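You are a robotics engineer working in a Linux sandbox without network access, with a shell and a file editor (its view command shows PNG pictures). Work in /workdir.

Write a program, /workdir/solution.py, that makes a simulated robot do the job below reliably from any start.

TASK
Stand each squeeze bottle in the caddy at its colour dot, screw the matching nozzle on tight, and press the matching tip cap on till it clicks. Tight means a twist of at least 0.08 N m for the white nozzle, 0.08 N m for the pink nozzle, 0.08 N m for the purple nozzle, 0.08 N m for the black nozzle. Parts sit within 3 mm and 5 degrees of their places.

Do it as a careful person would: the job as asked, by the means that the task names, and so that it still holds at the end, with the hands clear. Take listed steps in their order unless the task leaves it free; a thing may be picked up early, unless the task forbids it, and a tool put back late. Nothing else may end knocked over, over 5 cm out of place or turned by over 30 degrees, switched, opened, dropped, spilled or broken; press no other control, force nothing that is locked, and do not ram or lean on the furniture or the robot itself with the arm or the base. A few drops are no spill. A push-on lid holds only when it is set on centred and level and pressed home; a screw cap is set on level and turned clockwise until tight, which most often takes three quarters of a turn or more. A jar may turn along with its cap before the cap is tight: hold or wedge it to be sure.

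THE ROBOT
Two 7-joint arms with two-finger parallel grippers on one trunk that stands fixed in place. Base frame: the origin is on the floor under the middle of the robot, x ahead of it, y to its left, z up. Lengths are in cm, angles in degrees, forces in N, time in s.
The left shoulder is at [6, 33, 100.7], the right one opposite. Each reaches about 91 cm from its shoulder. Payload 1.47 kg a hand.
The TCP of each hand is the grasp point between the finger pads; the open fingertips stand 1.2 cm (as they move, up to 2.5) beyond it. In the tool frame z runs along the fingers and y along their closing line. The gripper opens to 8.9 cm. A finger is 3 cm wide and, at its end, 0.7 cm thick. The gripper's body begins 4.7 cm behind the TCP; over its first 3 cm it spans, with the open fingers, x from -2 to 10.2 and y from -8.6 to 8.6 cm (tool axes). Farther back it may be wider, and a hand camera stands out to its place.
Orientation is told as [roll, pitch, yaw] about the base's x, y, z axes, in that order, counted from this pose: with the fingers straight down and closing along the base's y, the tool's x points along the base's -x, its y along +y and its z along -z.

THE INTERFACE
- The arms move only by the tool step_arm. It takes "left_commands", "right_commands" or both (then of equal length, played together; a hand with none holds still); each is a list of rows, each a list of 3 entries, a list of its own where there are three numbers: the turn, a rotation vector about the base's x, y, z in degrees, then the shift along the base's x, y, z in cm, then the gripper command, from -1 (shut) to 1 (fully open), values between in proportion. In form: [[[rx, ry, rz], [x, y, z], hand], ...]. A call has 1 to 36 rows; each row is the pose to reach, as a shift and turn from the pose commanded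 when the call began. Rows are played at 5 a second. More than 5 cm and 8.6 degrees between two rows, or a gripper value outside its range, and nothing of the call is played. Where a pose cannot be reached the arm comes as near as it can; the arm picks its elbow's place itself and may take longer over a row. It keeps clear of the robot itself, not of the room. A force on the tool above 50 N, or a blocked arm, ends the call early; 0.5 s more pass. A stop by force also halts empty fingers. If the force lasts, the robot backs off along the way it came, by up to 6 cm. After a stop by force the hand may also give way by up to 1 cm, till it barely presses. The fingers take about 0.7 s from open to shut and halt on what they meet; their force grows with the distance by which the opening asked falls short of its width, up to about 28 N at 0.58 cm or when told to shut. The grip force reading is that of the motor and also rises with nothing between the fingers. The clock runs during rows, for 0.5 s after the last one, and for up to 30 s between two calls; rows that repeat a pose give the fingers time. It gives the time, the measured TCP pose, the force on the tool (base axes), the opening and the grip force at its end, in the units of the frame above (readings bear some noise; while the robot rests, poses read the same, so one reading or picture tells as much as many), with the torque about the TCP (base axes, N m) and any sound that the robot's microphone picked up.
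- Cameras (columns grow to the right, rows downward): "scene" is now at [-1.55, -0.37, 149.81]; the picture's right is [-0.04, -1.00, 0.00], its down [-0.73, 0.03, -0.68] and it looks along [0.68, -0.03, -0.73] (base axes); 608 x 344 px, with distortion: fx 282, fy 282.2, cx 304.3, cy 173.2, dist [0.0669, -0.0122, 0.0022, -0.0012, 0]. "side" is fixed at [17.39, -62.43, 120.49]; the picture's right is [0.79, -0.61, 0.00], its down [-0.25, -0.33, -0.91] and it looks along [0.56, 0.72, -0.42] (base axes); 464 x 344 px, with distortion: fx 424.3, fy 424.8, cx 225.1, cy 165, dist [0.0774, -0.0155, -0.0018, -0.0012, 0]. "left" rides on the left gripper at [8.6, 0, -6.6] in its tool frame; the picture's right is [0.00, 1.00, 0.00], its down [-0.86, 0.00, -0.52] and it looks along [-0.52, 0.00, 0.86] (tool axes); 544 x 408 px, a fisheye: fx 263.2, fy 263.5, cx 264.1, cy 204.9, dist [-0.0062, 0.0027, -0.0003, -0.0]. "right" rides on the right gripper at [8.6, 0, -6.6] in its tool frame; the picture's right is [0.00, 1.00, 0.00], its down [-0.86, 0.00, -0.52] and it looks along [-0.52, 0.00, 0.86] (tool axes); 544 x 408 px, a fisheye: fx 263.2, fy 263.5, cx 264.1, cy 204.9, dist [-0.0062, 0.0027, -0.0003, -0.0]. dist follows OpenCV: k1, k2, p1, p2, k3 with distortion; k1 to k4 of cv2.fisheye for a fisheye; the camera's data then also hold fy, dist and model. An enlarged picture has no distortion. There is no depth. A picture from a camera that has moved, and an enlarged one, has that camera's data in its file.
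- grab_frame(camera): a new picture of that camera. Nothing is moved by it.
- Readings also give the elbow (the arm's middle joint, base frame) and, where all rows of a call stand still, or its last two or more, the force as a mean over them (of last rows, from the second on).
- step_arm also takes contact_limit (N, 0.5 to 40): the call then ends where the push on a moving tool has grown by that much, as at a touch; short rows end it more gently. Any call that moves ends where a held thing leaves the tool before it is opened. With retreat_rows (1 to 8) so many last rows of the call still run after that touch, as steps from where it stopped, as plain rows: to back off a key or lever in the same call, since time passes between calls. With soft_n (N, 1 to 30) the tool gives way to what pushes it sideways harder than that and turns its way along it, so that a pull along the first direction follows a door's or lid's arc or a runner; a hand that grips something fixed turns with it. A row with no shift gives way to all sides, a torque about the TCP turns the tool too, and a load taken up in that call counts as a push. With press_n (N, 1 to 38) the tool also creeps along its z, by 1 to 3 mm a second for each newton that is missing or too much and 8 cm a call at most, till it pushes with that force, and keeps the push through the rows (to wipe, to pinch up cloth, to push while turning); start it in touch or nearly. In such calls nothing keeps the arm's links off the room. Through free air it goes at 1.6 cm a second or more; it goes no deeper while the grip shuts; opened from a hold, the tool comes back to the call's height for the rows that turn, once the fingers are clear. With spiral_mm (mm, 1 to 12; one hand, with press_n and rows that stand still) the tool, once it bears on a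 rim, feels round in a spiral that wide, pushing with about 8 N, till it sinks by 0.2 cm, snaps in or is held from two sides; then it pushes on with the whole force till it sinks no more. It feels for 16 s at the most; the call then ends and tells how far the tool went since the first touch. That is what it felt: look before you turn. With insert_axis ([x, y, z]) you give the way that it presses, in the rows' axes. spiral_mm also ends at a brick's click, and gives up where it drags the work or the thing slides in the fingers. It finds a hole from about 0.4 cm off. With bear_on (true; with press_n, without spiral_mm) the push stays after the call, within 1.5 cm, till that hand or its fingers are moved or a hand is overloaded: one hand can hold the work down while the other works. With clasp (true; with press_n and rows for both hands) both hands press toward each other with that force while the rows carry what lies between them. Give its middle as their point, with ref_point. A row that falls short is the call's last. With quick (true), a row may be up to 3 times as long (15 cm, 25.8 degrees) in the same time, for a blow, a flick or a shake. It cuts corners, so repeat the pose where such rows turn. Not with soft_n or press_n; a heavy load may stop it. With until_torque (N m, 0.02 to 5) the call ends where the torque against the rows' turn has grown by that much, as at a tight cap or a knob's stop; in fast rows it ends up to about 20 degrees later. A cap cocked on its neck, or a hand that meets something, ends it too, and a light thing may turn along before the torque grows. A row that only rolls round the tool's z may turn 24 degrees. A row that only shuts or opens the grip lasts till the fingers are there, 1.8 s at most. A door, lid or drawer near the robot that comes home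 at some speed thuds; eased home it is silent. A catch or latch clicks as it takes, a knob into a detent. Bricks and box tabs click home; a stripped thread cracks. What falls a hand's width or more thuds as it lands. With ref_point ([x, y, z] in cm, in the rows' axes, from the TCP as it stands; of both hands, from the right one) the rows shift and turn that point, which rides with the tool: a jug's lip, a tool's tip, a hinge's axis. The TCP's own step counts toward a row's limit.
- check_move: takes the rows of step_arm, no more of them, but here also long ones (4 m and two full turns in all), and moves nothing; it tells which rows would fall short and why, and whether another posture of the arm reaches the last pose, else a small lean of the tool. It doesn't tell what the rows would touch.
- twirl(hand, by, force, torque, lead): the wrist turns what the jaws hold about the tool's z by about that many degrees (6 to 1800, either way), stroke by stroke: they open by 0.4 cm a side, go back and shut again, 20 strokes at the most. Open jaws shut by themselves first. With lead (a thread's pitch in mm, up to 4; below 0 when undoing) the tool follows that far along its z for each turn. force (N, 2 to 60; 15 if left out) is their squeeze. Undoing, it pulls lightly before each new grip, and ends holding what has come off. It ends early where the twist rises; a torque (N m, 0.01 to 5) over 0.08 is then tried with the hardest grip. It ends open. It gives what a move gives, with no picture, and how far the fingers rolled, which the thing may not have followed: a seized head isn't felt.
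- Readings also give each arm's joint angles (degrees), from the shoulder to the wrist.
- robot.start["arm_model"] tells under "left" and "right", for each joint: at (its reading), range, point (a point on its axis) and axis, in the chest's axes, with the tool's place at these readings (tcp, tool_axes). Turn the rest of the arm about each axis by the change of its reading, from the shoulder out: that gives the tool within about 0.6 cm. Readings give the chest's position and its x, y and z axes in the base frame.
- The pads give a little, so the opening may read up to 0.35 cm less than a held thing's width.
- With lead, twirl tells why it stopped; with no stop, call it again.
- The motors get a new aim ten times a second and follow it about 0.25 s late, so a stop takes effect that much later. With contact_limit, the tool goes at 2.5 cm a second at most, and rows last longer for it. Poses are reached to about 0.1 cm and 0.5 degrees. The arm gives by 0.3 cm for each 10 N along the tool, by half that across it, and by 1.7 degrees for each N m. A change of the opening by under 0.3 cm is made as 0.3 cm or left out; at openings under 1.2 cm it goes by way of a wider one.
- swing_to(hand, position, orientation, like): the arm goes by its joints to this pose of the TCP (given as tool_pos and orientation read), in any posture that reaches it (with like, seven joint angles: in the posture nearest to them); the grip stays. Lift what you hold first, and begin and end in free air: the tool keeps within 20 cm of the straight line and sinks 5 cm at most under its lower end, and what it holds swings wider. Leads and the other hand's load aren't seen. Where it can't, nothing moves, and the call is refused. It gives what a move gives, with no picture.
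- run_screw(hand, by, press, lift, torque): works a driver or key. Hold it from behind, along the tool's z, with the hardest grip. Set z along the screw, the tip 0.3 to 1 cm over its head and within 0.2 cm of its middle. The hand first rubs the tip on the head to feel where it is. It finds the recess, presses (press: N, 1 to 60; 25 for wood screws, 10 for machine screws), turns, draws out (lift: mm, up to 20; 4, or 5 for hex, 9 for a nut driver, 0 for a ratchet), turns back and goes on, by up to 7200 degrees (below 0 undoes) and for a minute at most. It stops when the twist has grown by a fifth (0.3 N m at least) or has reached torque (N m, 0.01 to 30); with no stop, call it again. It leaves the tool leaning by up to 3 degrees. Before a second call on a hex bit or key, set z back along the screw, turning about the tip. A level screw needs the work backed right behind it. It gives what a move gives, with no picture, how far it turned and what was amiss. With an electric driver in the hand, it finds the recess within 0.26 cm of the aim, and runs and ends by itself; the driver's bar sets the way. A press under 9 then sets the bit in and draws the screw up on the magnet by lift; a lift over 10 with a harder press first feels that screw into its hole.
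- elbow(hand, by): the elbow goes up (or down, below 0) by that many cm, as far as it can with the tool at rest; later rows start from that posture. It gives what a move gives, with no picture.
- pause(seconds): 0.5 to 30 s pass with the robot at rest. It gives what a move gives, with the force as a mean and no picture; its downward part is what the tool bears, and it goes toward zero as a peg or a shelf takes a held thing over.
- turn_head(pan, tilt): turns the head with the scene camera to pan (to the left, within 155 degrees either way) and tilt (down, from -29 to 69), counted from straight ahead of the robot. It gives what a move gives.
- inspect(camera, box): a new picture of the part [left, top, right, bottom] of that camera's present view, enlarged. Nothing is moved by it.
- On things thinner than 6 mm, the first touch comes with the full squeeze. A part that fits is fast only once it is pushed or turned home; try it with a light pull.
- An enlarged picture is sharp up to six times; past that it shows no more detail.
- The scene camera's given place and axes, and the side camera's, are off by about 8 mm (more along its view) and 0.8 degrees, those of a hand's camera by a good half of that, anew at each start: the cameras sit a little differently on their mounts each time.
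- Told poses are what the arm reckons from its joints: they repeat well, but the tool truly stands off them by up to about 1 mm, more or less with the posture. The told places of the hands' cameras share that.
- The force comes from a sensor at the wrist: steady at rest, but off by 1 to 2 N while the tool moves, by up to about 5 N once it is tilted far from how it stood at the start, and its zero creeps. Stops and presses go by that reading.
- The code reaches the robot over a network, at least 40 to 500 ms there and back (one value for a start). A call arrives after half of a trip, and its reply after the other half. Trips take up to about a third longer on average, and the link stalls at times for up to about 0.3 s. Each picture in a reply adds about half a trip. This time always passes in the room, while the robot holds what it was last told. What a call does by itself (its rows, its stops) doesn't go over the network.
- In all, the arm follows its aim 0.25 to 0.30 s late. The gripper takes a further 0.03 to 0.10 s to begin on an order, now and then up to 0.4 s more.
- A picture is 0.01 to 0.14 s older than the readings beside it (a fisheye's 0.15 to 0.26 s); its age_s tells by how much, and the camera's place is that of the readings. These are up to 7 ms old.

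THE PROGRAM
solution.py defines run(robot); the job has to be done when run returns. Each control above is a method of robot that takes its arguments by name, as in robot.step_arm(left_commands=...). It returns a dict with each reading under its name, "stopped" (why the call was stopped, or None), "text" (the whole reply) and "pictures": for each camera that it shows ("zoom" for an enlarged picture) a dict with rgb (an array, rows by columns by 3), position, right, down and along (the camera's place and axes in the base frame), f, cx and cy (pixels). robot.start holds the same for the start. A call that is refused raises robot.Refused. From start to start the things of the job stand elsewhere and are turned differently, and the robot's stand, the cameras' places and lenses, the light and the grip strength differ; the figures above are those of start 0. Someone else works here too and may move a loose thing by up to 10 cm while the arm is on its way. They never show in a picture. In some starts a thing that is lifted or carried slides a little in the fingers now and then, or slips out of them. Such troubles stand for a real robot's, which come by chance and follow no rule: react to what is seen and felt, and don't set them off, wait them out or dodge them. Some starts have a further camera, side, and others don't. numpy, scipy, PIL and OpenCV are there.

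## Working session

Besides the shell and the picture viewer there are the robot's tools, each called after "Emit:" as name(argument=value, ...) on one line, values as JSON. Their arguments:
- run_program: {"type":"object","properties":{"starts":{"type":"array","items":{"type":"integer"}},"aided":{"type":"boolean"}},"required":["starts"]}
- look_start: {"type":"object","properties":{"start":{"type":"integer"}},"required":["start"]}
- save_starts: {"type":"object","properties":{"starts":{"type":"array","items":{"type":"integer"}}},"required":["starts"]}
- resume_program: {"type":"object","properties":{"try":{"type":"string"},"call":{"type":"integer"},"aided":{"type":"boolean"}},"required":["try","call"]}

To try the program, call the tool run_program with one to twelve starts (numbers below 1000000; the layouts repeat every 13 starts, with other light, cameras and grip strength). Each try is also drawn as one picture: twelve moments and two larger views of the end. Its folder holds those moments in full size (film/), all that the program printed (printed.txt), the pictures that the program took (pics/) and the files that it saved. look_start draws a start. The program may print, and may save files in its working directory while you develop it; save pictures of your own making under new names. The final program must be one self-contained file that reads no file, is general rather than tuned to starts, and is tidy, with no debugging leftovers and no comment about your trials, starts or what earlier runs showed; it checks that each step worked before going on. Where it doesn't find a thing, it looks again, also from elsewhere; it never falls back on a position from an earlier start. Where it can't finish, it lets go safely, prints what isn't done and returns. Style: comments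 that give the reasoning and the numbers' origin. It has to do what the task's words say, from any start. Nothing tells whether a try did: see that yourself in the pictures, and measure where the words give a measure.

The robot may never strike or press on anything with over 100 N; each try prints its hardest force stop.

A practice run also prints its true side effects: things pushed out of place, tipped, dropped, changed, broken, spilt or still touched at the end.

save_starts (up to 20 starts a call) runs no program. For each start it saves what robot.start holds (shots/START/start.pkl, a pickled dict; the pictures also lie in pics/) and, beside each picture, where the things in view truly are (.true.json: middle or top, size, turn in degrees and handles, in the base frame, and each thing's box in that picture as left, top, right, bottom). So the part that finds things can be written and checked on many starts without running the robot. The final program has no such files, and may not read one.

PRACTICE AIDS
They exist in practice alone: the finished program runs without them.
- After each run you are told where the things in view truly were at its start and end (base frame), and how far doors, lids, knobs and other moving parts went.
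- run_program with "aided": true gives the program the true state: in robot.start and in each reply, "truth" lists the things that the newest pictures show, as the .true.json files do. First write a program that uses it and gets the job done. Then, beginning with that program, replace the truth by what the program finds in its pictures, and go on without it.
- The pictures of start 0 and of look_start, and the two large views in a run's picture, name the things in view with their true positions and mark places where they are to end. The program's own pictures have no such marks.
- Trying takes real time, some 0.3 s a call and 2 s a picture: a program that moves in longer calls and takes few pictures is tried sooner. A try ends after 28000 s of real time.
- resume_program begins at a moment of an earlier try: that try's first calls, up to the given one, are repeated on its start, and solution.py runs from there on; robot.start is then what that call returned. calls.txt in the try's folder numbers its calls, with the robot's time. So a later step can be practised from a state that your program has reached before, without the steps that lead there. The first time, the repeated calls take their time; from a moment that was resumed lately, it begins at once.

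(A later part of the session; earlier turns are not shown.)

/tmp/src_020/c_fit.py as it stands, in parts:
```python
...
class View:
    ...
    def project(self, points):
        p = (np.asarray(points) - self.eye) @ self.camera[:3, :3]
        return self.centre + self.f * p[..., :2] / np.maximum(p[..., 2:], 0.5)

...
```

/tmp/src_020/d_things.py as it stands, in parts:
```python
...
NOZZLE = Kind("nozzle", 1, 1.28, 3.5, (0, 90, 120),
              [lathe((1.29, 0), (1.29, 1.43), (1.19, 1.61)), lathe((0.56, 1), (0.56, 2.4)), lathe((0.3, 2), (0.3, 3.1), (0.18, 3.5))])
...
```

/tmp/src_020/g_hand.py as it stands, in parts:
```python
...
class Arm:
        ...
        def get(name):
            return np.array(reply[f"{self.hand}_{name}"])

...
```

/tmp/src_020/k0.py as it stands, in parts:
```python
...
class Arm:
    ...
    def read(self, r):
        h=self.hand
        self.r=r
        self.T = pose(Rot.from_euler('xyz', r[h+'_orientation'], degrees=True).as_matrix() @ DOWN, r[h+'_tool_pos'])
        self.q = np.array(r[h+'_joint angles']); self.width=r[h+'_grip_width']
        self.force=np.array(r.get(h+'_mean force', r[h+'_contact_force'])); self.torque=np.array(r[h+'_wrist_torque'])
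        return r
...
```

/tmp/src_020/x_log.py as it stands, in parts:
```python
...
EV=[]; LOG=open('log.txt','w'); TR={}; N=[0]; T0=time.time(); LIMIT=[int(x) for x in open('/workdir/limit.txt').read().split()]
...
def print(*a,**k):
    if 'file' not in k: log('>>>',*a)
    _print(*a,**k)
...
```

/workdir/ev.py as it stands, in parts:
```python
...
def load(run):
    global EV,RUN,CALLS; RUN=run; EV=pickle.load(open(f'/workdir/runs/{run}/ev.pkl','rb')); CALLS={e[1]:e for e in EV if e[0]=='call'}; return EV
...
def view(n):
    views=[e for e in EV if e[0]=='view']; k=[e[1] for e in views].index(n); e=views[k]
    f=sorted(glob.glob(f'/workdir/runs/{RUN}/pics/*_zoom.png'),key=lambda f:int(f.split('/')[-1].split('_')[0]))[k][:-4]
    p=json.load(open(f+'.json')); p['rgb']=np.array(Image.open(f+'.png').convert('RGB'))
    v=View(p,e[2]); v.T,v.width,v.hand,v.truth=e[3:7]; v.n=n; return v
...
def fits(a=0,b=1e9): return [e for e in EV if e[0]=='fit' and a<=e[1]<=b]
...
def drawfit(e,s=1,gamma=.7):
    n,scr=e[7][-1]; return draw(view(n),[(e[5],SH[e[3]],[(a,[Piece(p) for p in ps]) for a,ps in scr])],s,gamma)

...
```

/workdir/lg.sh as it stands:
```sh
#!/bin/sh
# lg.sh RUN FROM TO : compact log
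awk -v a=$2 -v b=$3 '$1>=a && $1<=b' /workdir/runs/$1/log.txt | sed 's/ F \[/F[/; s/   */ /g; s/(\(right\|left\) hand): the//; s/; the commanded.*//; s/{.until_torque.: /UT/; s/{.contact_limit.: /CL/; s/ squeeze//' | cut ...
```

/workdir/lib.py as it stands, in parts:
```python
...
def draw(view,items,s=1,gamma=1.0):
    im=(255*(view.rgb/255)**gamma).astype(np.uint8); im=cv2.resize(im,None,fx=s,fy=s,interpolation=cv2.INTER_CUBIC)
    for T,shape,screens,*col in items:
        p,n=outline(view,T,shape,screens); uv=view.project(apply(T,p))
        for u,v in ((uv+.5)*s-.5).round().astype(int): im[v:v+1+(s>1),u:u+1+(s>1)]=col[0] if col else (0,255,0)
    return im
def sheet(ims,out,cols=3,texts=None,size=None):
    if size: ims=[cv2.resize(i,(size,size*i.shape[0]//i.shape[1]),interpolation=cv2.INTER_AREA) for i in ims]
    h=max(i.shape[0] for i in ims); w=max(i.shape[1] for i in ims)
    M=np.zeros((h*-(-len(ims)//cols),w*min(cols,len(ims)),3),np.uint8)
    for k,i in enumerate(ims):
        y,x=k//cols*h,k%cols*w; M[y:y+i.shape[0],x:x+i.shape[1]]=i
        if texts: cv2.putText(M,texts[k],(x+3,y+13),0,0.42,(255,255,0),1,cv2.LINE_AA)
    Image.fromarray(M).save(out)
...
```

```bash
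cd /workdir && ./lg.sh 020_start128 649 668 150 | grep -v "close_look" ; ./lg.sh 020_start130 520 535 150| grep -v close_look; cat > /tmp/k.py <<'E'
exec(open('/workdir/ev.py').read())
def crop(im,uv,r):
    x,y=np.int32(uv); return cv2.resize(im[max(0,y-r):y+r,max(0,x-r):x+r],(400,400),interpolation=cv2.INTER_NEAREST)
load('020_start130'); ims=[]
for e in EV:
    if e[0]=='rec' and e[6]=='white' and e[2]=='nozzle' and e[4]>.6:
        v=view(e[1]); uv=v.project(e[3]); ims+=[crop(draw(v,[(e[5],NOZZLE.shape,[])]),uv,70)]; print(e[1],e[4],e[5][2,2])
ims.append(cv2.resize(drawfit(fits(506,506)[0]),(400,400)))
sheet(ims,'v/m.png',4)
load('020_start128')
for n in range(649,660):
    for t in CALLS[n][4].get('truth') or []:
        if t['name']=='purple tip cap': print(n,t)
E
OMP_NUM_THREADS=1 python /tmp/k.py
```

```text
 650 1268s st r 3 [60.72 5.03 82.66] w 2.65F[-0.22 -0.32 0.26] Mz 0.0 
 651 1272s st r 18 [60.7 5.05 76.64] w 2.65F[-0.26 -0.3 0.14] Mz 0.01 CL3.5} 
 652 1274s st r 1 [60.71 5.06 76.66] w 0.0F[-0.28 -0.31 0.22] Mz 0.01 
 653 1275s st r 1 [60.71 5.06 76.66] w 2.67F[-0.28 -0.33 0.22] Mz 0.0 
 654 1276s st r 1 [60.71 5.06 76.66] w 2.67F[-0.24 -0.34 0.2 ] Mz 0.01 
 655 1278s st r 6 [60.77 5.09 82.68] w 2.67F[-0.33 -0.46 0.37] Mz 0.0 
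 655 >>> trouble: the jaws shut to 0.00 cm, which is not a tip cap's width
 655 == survey
 656 1280s sw r 0 [57.85 0.08 92.28] w 2.67F[-0.4 -0.4 0.1] Mz 0.01 dq 0 
 657 1282s sw r 0 [ 54.95 -4.9 101.87] w 2.67F[-0.4 -0.1 0. ] Mz -0.01 dq 2 
 658 1284s sw r 0 [ 53.47 -7.31 106.7 ] w 2.67F[ 0. -0.8 0. ] Mz 0.04 dq 3 
 659 1285s st r 3 [ 53.46 -7.31 106.66] w 2.67F[-0.17 -0.58 0.34] Mz 0.02 
 660 1287s st r 1 [ 53.46 -7.32 106.67] w 8.88F[-0.15 -0.6 0.34] Mz 0.03 
 662 fit find_caddy caddy 0.90 moved 0.40 0.2 bottle caddy err [0.21 0.19 0.11] tilt 0.0/0 yaw 0.1
 662 == audit
 663 fit audit tip cap 0.67 moved 0.26 0.0 white tip cap err [-0.06 0.03 0.18] tilt 0.0/0 yaw -1.0
 664 fit audit tip cap 0.74 moved 0.32 0.0 pink tip cap err [0.04 0.12 0.13] tilt 0.0/0 yaw 26.0
 665 fit audit nozzle 0.65 moved 0.25 0.0 purple nozzle err [0.11 0.17 0.09] tilt 0.0/0 yaw -42.0
 666 fit audit nozzle 0.62 moved 0.43 0.0 black nozzle err [-0.01 0.15 0.37] tilt 0.0/0 yaw 3.9
 667 rec 667 purple tip cap [63.99 0.83 74.83] 0.94 purple tip cap err [0.16 0.04 0.09] tilt 90.0/90 yaw 0.5
 667 == pick tip cap purple right
 668 1294s st r 1 [ 53.46 -7.32 106.67] w 2.65F[-0.12 -0.65 0.32] Mz 0.04 
 520 >>> trouble: the white nozzle is not where it was
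 520 == survey
 521 828s sw r 0 [ 55.03 -4.22 104.48] w 3.99F[ 0.2 0.5 -0.3] Mz -0.04 dq 2 
 522 829s sw r 0 [ 53.49 -3.2 106.6 ] w 3.99F[ 0. 0.1 -0.6] Mz -0.01 dq 1 
 523 830s st r 3 [ 53.52 -3.2 106.61] w 3.99F[-0.04 0.25 -0.52] Mz -0.01 
 524 831s st r 1 [ 53.5 -3.21 106.7 ] w 8.88F[-0.08 0.28 -0.47] Mz -0.02 
 526 fit find_caddy caddy 0.83 moved 0.04 0.0 bottle caddy err [0.39 0.13 0.21] tilt 0.0/0 yaw 0.1
 526 == audit
 527 fit audit bottle 0.76 moved 0.27 0.0 white bottle err [0.21 0.07 0.4 ] tilt 0.0/0 yaw -0.4
 528 fit audit nozzle 0.66 moved 0.27 0.0 pink nozzle err [0.21 0.07 0.35] tilt 0.0/0 yaw 2.0
 529 fit audit nozzle 0.66 moved 0.37 0.0 purple nozzle err [0.19 0.12 0.44] tilt 0.0/0 yaw 20.0
 530 fit audit nozzle 0.63 moved 0.29 0.0 black nozzle err [0.23 0.09 0.43] tilt 0.0/0 yaw -42.9
 531 rec 531 white nozzle [ 71.27 -14.9 75.75] 0.71 white nozzle err [ 0.45 -0.02 0.05] tilt 0.0/0 yaw 1.0
 532 rec 532 white nozzle [ 61.4 -30.14 75.75] 0.39 white nozzle err [-10.05 -15.76 -0.67] tilt 120.0/0 yaw 0.8
 533 rec 533 white nozzle [ 64.08 -30.24 75.75] 0.42 white nozzle err [ -6.67 -15.76 -0.67] tilt 120.0/0 yaw 7.1
 534 rec 534 white nozzle [ 61.21 -32.83 75.75] 0.39 white nozzle err [-10.08 -15.77 -0.67] tilt 120.0/0 yaw -0.8
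 535 rec 535 white nozzle [ 63.99 -32.92 75.75] 0.41 white nozzle err [ -6.66 -15.75 -0.67] tilt 120.0/0 yaw 6.8
36 0.6482870788617339 -0.4999999999999998
516 0.727714803777751 -0.4999999999999997
531 0.709936022835411 1.0
649 {'name': 'purple tip cap', 'centre': [61.1, 5.5, 74.7], 'size': [1.4, 1.4, 1.6], 'yaw': -119.0, 'tilt': 90, 'foot_top_z': [74.0, 75.4]}
650 {'name': 'purple tip cap', 'centre': [61.1, 5.5, 74.7], 'size': [1.4, 1.4, 1.6], 'yaw': -119.0, 'tilt': 90, 'foot_top_z': [74.0, 75.4]}
651 {'name': 'purple tip cap', 'centre': [63.8, 0.8, 74.6], 'size': [1.4, 1.4, 1.6], 'yaw': -117.0, 'tilt': 90, 'foot_top_z': [73.7, 75.5]}
652 {'name': 'purple tip cap', 'centre': [63.8, 0.8, 74.6], 'size': [1.4, 1.4, 1.6], 'yaw': -117.0, 'tilt': 90, 'foot_top_z': [73.7, 75.5]}
653 {'name': 'purple tip cap', 'centre': [63.8, 0.8, 74.6], 'size': [1.4, 1.4, 1.6], 'yaw': -117.0, 'tilt': 90, 'foot_top_z': [73.7, 75.5]}
654 {'name': 'purple tip cap', 'centre': [63.8, 0.8, 74.6], 'size': [1.4, 1.4, 1.6], 'yaw': -117.0, 'tilt': 90, 'foot_top_z': [73.7, 75.5]}
655 {'name': 'purple tip cap', 'centre': [63.8, 0.8, 74.6], 'size': [1.4, 1.4, 1.6], 'yaw': -117.0, 'tilt': 90, 'foot_top_z': [73.7, 75.5]}
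656 {'name': 'purple tip cap', 'centre': [63.8, 0.8, 74.6], 'size': [1.4, 1.4, 1.6], 'yaw': -117.0, 'tilt': 90, 'foot_top_z': [73.7, 75.5]}
657 {'name': 'purple tip cap', 'centre': [63.8, 0.8, 74.6], 'size': [1.4, 1.4, 1.6], 'yaw': -117.0, 'tilt': 90, 'foot_top_z': [73.7, 75.5]}
658 {'name': 'purple tip cap', 'centre': [63.8, 0.8, 74.6], 'size': [1.4, 1.4, 1.6], 'yaw': -117.0, 'tilt': 90, 'foot_top_z': [73.7, 75.5]}
659 {'name': 'purple tip cap', 'centre': [63.8, 0.8, 74.6], 'size': [1.4, 1.4, 1.6], 'yaw': -117.0, 'tilt': 90, 'foot_top_z': [73.7, 75.5]}
```

View /workdir/v/m.png

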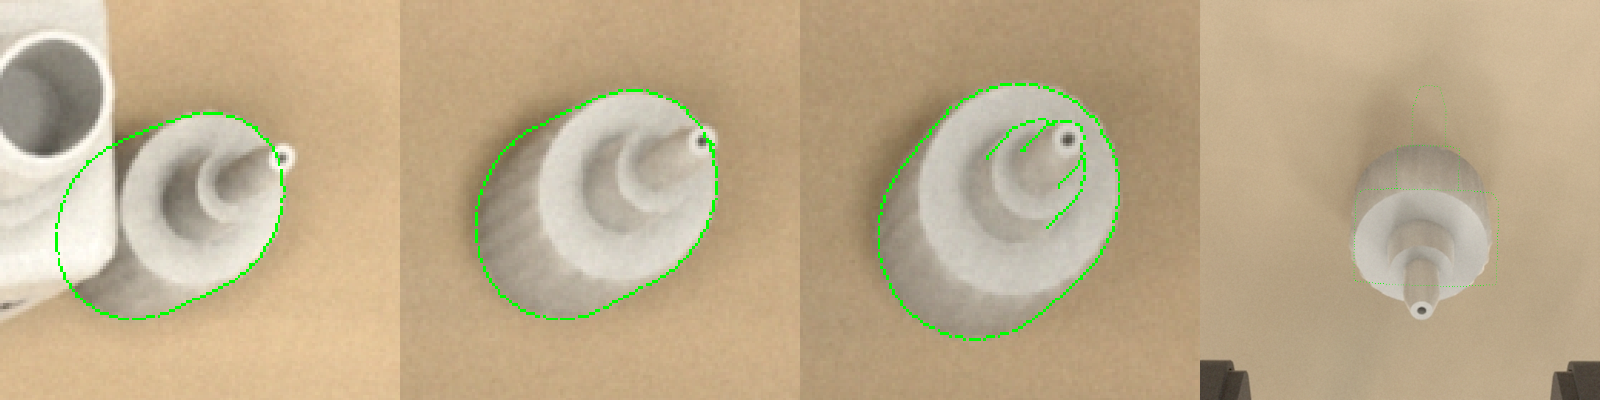

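```bash
cd /workdir && ls && wc -l src/* && cat mk.sh
```

```text
dev.py
e1.py
e2.py
e3.py
e4.py
e5.py
e6.py
e7.py
e8.py
e9.py
ed.py
ev.py
lg.sh
lib.py
limit.txt
log.txt
mk.sh
mont.py
mounts.pkl
pics
runs
shots
solution.py
src
start0
summ.py
t1.py
t10.py
t11.py
t12.py
t13.py
t14.py
t15.py
t16.py
t17.py
t2.py
t3.py
t4.py
t4b.py
t5.py
t6.py
t7.py
t8.py
t9.py
tr.py
v
    88 src/a_geom.py
   130 src/b_arm.py
   157 src/c_fit.py
   142 src/d_things.py
   200 src/e_scene.py
   371 src/f_move.py
   152 src/g_hand.py
   418 src/h_job.py
   137 src/k0.py
   119 src/x_dev.py
   111 src/x_log.py
  2025 total
#!/bin/sh
cd /workdir; cat src/[a-v]_*.py > solution.py
[ "$1" = dev ] && cat src/x_log.py >> solution.py
python -c "import solution" && wc -l solution.py
```

```bash
cd /workdir && cat src/a_geom.py src/b_arm.py src/c_fit.py
```

```text
import itertools
import math
import warnings

import cv2
import numpy as np
from scipy import ndimage, sparse, spatial, stats
from scipy.spatial.transform import Rotation

UP = np.array([0.0, 0.0, 1.0])
DOWN = np.diag([-1.0, 1.0, -1.0])       # the tool's axes at orientation [0, 0, 0]


class Trouble(Exception):
    """A step did not work; the caller looks again and decides what comes next."""


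# ---------------------------------------------------------------- poses (cm, degrees)

def unit(v):
    return v / np.linalg.norm(v, axis=-1, keepdims=True)


def rot(v):
    return Rotation.from_rotvec(np.radians(np.asarray(v, float))).as_matrix()


def rotvec(R):
    return np.degrees(Rotation.from_matrix(R).as_rotvec())


def pose(R, p):
    T = np.eye(4)
    T[:3, :3], T[:3, 3] = R, p
    return T


def apply(T, points):
    return np.asarray(points, float) @ T[:3, :3].T + T[:3, 3]


def shifted(T, d):
    return pose(T[:3, :3], T[:3, 3] + d)


def turned(T, v, about):
    R = rot(v)
    return pose(R @ T[:3, :3], R @ (T[:3, 3] - about) + about)


def between(A, B, s):
    v = rotvec(B[:3, :3] @ A[:3, :3].T)
    return pose(rot(v * s) @ A[:3, :3], A[:3, 3] + (B[:3, 3] - A[:3, 3]) * s)


def apart(A, B):
    """How far two poses differ: centimetres and degrees."""
    return math.dist(A[:3, 3], B[:3, 3]), np.linalg.norm(rotvec(A[:3, :3] @ B[:3, :3].T))


def heading(az):
    return np.array([math.cos(math.radians(az)), math.sin(math.radians(az)), 0.0])


def azimuth(v):
    return math.degrees(math.atan2(v[1], v[0]))


def wrap(angle, period=360.0):
    return (angle + period / 2) % period - period / 2


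def tool_axes(az, lean):
    """Fingers closing level, the camera toward azimuth az, the fingers leaning that way from straight down."""
    return rot([0, 0, az]) @ rot([0, -lean, 0]) @ np.diag([1.0, -1.0, -1.0])


def spin(axis, degrees):
    """Rotation matrices about the y (1) or z (2) axis for an array of angles."""
    a = np.radians(degrees)
    i, j = (2, 0) if axis == 1 else (0, 1)
    R = np.zeros(np.shape(a) + (3, 3))
    R[..., axis, axis] = 1
    R[..., i, i] = R[..., j, j] = np.cos(a)
    R[..., j, i], R[..., i, j] = np.sin(a), -np.sin(a)
    return R


# ---------------------------------------------------------------- the arm's geometry

FULL_OPEN = 8.9


def tip_reach(width):
    """How far the fingertips stand beyond the TCP: they swing on 5.5 cm links, 1.2 cm when open, 2.5 at most."""
    return math.sqrt(5.5 ** 2 - (width / 2 - 0.87) ** 2) - 2.98


def hand_balls(width):
    """The hand as balls (x, y, z, radius) in the tool frame, measured in pictures of it."""
    tip, half = tip_reach(width), width / 2
    balls = [(9.2, 0, -7.5, 2.5), (6.5, 0, -8.6, 1.0), (4.3, 0, -9.5, 1.0),         # camera on its stalk
             (-4.8, 0, -9.2, 2.1), (-4.8, 0, -11.2, 2.1),                           # box on the other side
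             (0, 0, -15, 4.6), (0, 0, -6.5, 2.3)]
    for s in (-1, 1):
        balls += [(x, s * (half + 0.35), tip - z, 0.36) for x in (-1.2, 0, 1.2) for z in (0.36, 1.5, 2.8)]
        balls += [(0, s * (half + 0.7), tip - z, 0.75) for z in (1.7, 3.0)]
        balls += [(0, s * (half + 0.9), tip - 4.3, 1.3), (0, s * (half + 1.8), tip - 5.5, 1.3),
                  (0, s * (half + 3.1), tip - 6.8, 1.4), (0, s * 3, -6.5, 2.3), (0, s * 1.5, -10.5, 3.9),
                  (0, s * 4, -14.5, 1.8), (1.2, s * 4, -5.5, 1.1), (-1.2, s * 4, -5.5, 1.1)]
    return np.array(balls, float)


class Kinematics:
    """A seven-joint arm whose joints turn about z, y, z, y, z, y, z when it stands stretched upward."""

    def __init__(self, start, hand):
        model = start["arm_model"][hand]
        chest = pose(np.array(start["chest axes"]).T, start["chest position"])
        R, t, points, axes = np.eye(3), np.zeros(3), [], []
        for point, axis, angle in zip(model["point"], model["axis"], model["at"]):      # back to all joints at zero
            points.append(R @ point + t)
            axes.append(R @ unit(np.array(axis)))
            R = rot(-angle * axes[-1]) @ R
            t = points[-1] - R @ point
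        self.sign = np.sign(np.sum(axes, axis=1))
        self.shoulder = apply(chest, points[0])
        self.upper = (points[3] - points[0]) * [1, 0, 1]
        self.fore = (points[5] - points[3]) * [1, 0, 1]
        self.wrist = (R @ model["tcp"] + t - points[5]) * [1, 0, 1]
        self.straight = azimuth(self.upper[[2, 0]]) - azimuth(self.fore[[2, 0]])        # joint 4 with the arm stretched
        self.tool = np.round(R @ np.array(model["tool_axes"]).T)
        self.low, self.high = np.array(model["range"]).T
        # Folded further than this, the hand and its camera come near the arm's own links.
        self.high[3], self.low[5], self.high[5] = 150, -55, 135
        # The elbow is kept above the arm, where it is clear of the table and the trunk.
        self.low[:3], self.high[[0, 2]] = (-125, -75, -125), 125

    def links(self, q):
        """For postures q (n by 7): each link's turn, and the places of the elbow, the wrist and the TCP."""
        q = np.atleast_2d(q) * self.sign
        R = list(itertools.accumulate((spin(2 - i % 2, q[:, i]) for i in range(7)), np.matmul))
        elbow = self.shoulder + R[2] @ self.upper
        wrist = elbow + R[3] @ self.fore
        return R, elbow, wrist, wrist + R[5] @ self.wrist

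    def tool_pose(self, q):
        R, _, _, tcp = self.links(q)
        return pose(R[6][0] @ self.tool, tcp[0])

    def balls(self, q):
        """Centres (n by m by 3) and radii of balls that cover the arm from its elbow to its wrist; and the tool's
        axes and place."""
        R, elbow, wrist, tcp = self.links(q)
        parts = [(R[3], elbow, [(0, 6.5, 0, 6), (0, -5, 0, 6), (-4, 6.5, 4, 5.7), (-7.7, 6, 8, 6), (-6, 0, 6, 6), (-7.7, 3, 14, 6),
                                (-7.7, 0, 20, 5.5)]),
                 (R[4], wrist, [(0, 4, 0, 4.5), (0, -4, 0, 4.5), (0, 2, -7, 5), (0, -2, -7, 5)]),
                 (R[5], wrist, [(-7.6, 0, -0.5, 4.8), (-7.6, 0, 5, 4.4)])]
        centres = [np.einsum("nij,mj->nmi", turn, np.array(b)[:, :3]) + at[:, None] for turn, at, b in parts]
        return np.concatenate(centres, axis=1), np.array([b[3] for part in parts for b in part[2]]), R[6] @ self.tool, tcp

    def slack(self, q):
        """Degrees to the nearest joint limit."""
        return np.minimum(q - self.low, self.high - q).min(axis=-1)

    def solve(self, T, q7):
        """The four postures (4 by n by 7; NaN where there is none) for the tool pose T at each angle of the last joint."""
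        R6 = T[:3, :3] @ self.tool.T @ spin(2, -q7)
        w = T[:3, 3] - R6 @ self.wrist - self.shoulder
        a, b = np.linalg.norm(self.upper), np.linalg.norm(self.fore)
        with np.errstate(invalid="ignore", divide="ignore"):
            q4 = self.straight + np.degrees(np.arccos((np.sum(w * w, 1) - a * a - b * b) / (2 * a * b)))
            # The forearm keeps a fixed angle to the shoulder-wrist line, and stands square to joint 6.
            w3, f3 = unit(self.upper + spin(1, q4) @ self.fore), spin(1, q4) @ UP
            cos = np.sum(w3 * f3, 1, keepdims=True)
            n3, w, y6 = unit(f3 - cos * w3), unit(w), R6[:, :, 1]
            along = np.sum(y6 * w, 1, keepdims=True)
            e1 = unit(y6 - along * w)
            c = -cos * along / np.sqrt((1 - cos ** 2) * (1 - along ** 2))
            found = []
            for side in (-1, 1):
                n = c * e1 + side * np.sqrt(1 - c * c) * np.cross(w, e1)
                R3 = np.stack([w, n, np.cross(w, n)], 2) @ np.stack([w3, n3, np.cross(w3, n3)], 1)
                M = np.swapaxes(R3 @ spin(1, q4), 1, 2) @ R6
                q5, q6 = np.arctan2(-M[:, 0, 1], M[:, 1, 1]), np.arctan2(-M[:, 2, 0], M[:, 2, 2])
                for s in (-1, 1):
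                    q123 = [np.arctan2(s * R3[:, 1, 2], s * R3[:, 0, 2]), s * np.arccos(R3[:, 2, 2]),
                            np.arctan2(s * R3[:, 2, 1], -s * R3[:, 2, 0])]
                    found.append(np.column_stack([*np.degrees(q123), q4, *np.degrees([q5, q6]), q7]) * self.sign)
        return np.array(found)

    def postures(self, T):
        """The usable postures for the tool pose T, some 6 degrees apart."""
        q7 = np.arange(-168.0, 169.0, 3.0)
        q = self.solve(T, q7)
        usable = self.slack(q) > 6
        if usable.any():
            # Where the other joints move much faster than the last one, it has to be sampled more finely.
            coarse = ~(np.abs(np.diff(q, axis=1)).max(-1) < 8) & (usable[:, 1:] | usable[:, :-1])
            q = self.solve(T, np.union1d(q7, q7[:-1][coarse.any(0), None] + np.arange(0.1, 3, 0.1)))
        q = q[(self.slack(q) > 6) & (q[..., 3] > self.straight + 12)]
        return q[np.unique(np.cumsum(np.abs(np.diff(q, axis=0, prepend=0)).max(1)) // 6, return_index=True)[1]]

    def follow(self, q, T):
        """The posture after a straight move from q to T with the least joint motion, as the arm's own control does."""
        for _ in range(60):
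            R, elbow, wrist, tcp = (x if isinstance(x, list) else x[0] for x in self.links(q))
            error = np.r_[T[:3, 3] - tcp, 20 * np.radians(rotvec(T[:3, :3] @ (R[6][0] @ self.tool).T))]
            if np.abs(error).max() < 0.03:
                return q if self.slack(q) > 2 else None
            axes = np.array([R[i][0][:, 2 - i % 2] for i in range(7)]) * self.sign[:, None]
            at = np.array([self.shoulder] * 3 + [elbow, wrist, wrist, tcp])
            J = np.vstack([np.cross(axes, tcp - at).T, 20 * axes.T])
            dq = np.degrees(J.T @ np.linalg.solve(J @ J.T + 0.5 * np.eye(6), error))
            q = q + dq * min(1.0, 8 / np.abs(dq).max())
        return None


# ---------------------------------------------------------------- fitting shapes to pictures

class View:
    """An enlarged, hence undistorted, picture with its camera's pose (axes: right, down, along)."""

    def __init__(self, picture, camera):
        self.rgb = picture["rgb"].astype(np.float32)
        self.smooth = cv2.GaussianBlur(self.rgb, (0, 0), 0.9)
        self.f, self.centre = picture["f"], np.array([picture["cx"], picture["cy"]])
        self.camera = camera

    @property
    def eye(self):
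        return self.camera[:3, 3]

    def project(self, points):
        p = (np.asarray(points) - self.eye) @ self.camera[:3, :3]
        return self.centre + self.f * p[..., :2] / np.maximum(p[..., 2:], 0.5)

    def locate(self, uv, z):
        """The point at height z that is seen at this pixel."""
        ray = self.camera[:3, :3] @ np.r_[(uv - self.centre) / self.f, 1]
        return self.eye + ray * (z - self.eye[2]) / ray[2]

    def shows(self, uv, border=3):
        return np.all((uv > border) & (uv < np.array(self.rgb.shape[1::-1]) - 1 - border), axis=-1)

    def scale(self, point):
        """Pixels to the centimetre at that point."""
        return self.f / ((point - self.eye) @ self.camera[:3, 2])


def sample(image, uv):
    return cv2.remap(image, uv.astype(np.float32), None, cv2.INTER_LINEAR, borderMode=cv2.BORDER_REPLICATE)


class Piece:
    """A convex piece of a thing. A flat one stands for a rim or a mark, and hides nothing."""

    def __init__(self, points):
        self.points = np.array(points, float)
        flat = np.ptp(self.points, axis=0).min() < 1e-6
        self.planes = None if flat else np.unique(spatial.ConvexHull(self.points).equations.round(4), axis=0)

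    def hides(self, eye, points):
        if self.planes is None:
            return np.zeros(len(points), bool)
        normals, offsets = self.planes[:, :3].T, self.planes[:, 3] + 0.012      # shrunk, so as not to hide its own rims
        a, b = eye @ normals + offsets, points @ normals + offsets
        t = a / (a - b + 1e-12)
        return np.where(a > b, t, 0).max(1).clip(0) < np.where(a > b, 1, t).min(1).clip(max=1)


def lathe(*rings, at=(0, 0)):
    """A turned piece from its (radius, height) rings."""
    return Piece([np.r_[at, z] + r * heading(a) for r, z in rings for a in range(0, 360, 10)])


def cuboid(xs, ys, zs):
    return Piece(list(itertools.product(xs, ys, zs)))


def outline(view, T, shape, screens=()):
    """Points, in the shape's own frame, on the visible outlines of its pieces, and their outward normals in the
    picture. `screens` are (pose, shape) pairs that may stand in the way."""
    points, normals = [], []
    step = np.ptp(view.project(apply(T, np.vstack([p.points for p in shape]))), axis=0).max().clip(70, 500) / 70
    for piece in shape:
        uv = view.project(apply(T, piece.points))
        loop = cv2.convexHull(uv.astype(np.float32), returnPoints=False)[:, 0]
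        sides = uv[np.roll(loop, -1)] - uv[loop]
        ends = np.r_[0, np.cumsum(np.linalg.norm(sides, axis=1))]
        s = np.arange(step / 2, ends[-1], step)
        i = np.searchsorted(ends, s) - 1
        share = ((s - ends[i]) / (ends[i + 1] - ends[i]))[:, None]
        points.append((1 - share) * piece.points[loop[i]] + share * piece.points[np.roll(loop, -1)[i]])
        normals.append(unit(sides[i])[:, ::-1] * [1, -1])
    points, normals = np.vstack(points), np.vstack(normals)
    world = apply(T, points)
    seen = view.shows(view.project(world))
    for at, pieces in [(T, shape), *screens]:
        back = np.linalg.inv(at)
        eye, there = apply(back, view.eye), apply(back, world)
        for piece in pieces:
            seen[seen] = ~piece.hides(eye, there[seen])
    return points[seen], normals[seen]


def edges_across(view, uv, normals, reach):
    """Along each normal, at whole pixels from -reach to reach: how clear an edge lies there (0 to 1), and exactly where."""
    t = np.arange(-reach - 2, reach + 3)
    line = uv[:, None] + t[:, None] * normals[:, None]
    beside = normals[:, None, ::-1] * [1.5, -1.5]
    left, middle, right = (sample(view.smooth, line + k * beside) for k in (-1, 0, 1))
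    mean = (left + middle + right) / 3
    across = np.linalg.norm(mean[:, 2:] - mean[:, :-2], axis=-1) / 2
    slant = np.linalg.norm(right - left, axis=-1)[:, 2:-2] / 3
    a, b, c = across[:, :-2], across[:, 1:-1], across[:, 2:]
    # Contrast counts against the brightness there, since edges on dark things are fainter.
    strength = (b - slant).clip(0) / (1.2 + mean[:, 2:-2].mean(-1) / 50)
    clear = np.where((b > a) & (b >= c), strength ** 2 / (1 + strength ** 2), 0)
    return clear, t[2:-2] + (0.5 * (c - a) / (2 * b - a - c + 1e-6)).clip(-0.5, 0.5)


def fit(T, sights, shifts, turns=(), pivot=(0, 0, 0)):
    """Move a shape from pose T till its outline lies on edges. `sights` are (view, shape, screens). It may move by
    about each of the `shifts` (vectors, cm) and `turns` (rotation vectors, degrees, about the shape's point `pivot`)
    either way. Returns the pose, and how much of the outline lies on an edge (0 to 1)."""
    ways = np.array([np.r_[s, 0, 0, 0] for s in shifts] + [np.r_[0, 0, 0, r] for r in turns], float)
    n, pivot = len(ways), apply(T, pivot)
    trials = np.random.default_rng(0).uniform(-1, 1, (min(4000, 14 ** n), n))

    def moved(x):
        return shifted(turned(T, x @ ways[:, 3:], pivot), x @ ways[:, :3])

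    def measure(x, spread):
        """How far each outline point moves along its normal with each freedom (pixels), and the edges near it."""
        now, parts = moved(x), []
        for view, shape, screens in sights:
            points, normals = outline(view, now, shape, screens)
            if len(points):
                uv = view.project(apply(now, points))
                J = [np.sum((view.project(apply(moved(x + d), points)) - uv) * normals, 1) * 100 for d in np.eye(n) / 100]
                parts.append((view, uv, normals, np.array(J).T))
        if sum(len(p[1]) for p in parts) < 20:
            return None
        J = np.vstack([p[3] for p in parts])
        reach = int(min(150, spread * np.abs(J).sum(1).max())) + 5
        clear, where = zip(*(edges_across(*p[:3], reach) for p in parts))
        return J, reach, np.vstack(clear), np.vstack(where)

    x = np.zeros(n)
    # First a vote among many poses in a shrinking range, which stray edges cannot lead off ...
    for spread in (1.0, 0.5, 0.25, 0.1):
        found = measure(x, spread)
        if found is None:
            return T, 0.0
        J, reach, clear, _ = found
        slack = max(1.2, spread * np.linalg.norm(J, axis=1).mean() * len(trials) ** (-1 / n))
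        t = np.arange(-int(2 * slack) - 1, int(2 * slack) + 2)
        near = np.max([np.roll(clear, k, 1) * math.exp(-0.5 * (k / slack) ** 2) for k in t], axis=0)
        steps = np.vstack([np.zeros(n), trials * spread])
        cells = np.rint(steps @ J.T + reach).astype(int).clip(0, 2 * reach)
        votes = near[np.arange(len(J)), cells].mean(1) - 0.03 * np.sum((x + steps) ** 2, 1)
        x = x + steps[votes.argmax()]
    # ... then least squares on the nearest edges.
    for slack in (2.5, 1.8, 1.3, 1.3):
        found = measure(x, 0)
        if found is None:
            return T, 0.0
        J, _, clear, where = found
        weights = clear * np.exp(-0.5 * (where / slack) ** 2)
        weight, miss = weights.max(1), where[np.arange(len(J)), weights.argmax(1)]
        x = x + np.linalg.solve((J.T * weight) @ J + 20 * np.eye(n), J.T @ (weight * miss) - 20 * x)
    return moved(x), weight.mean()
```

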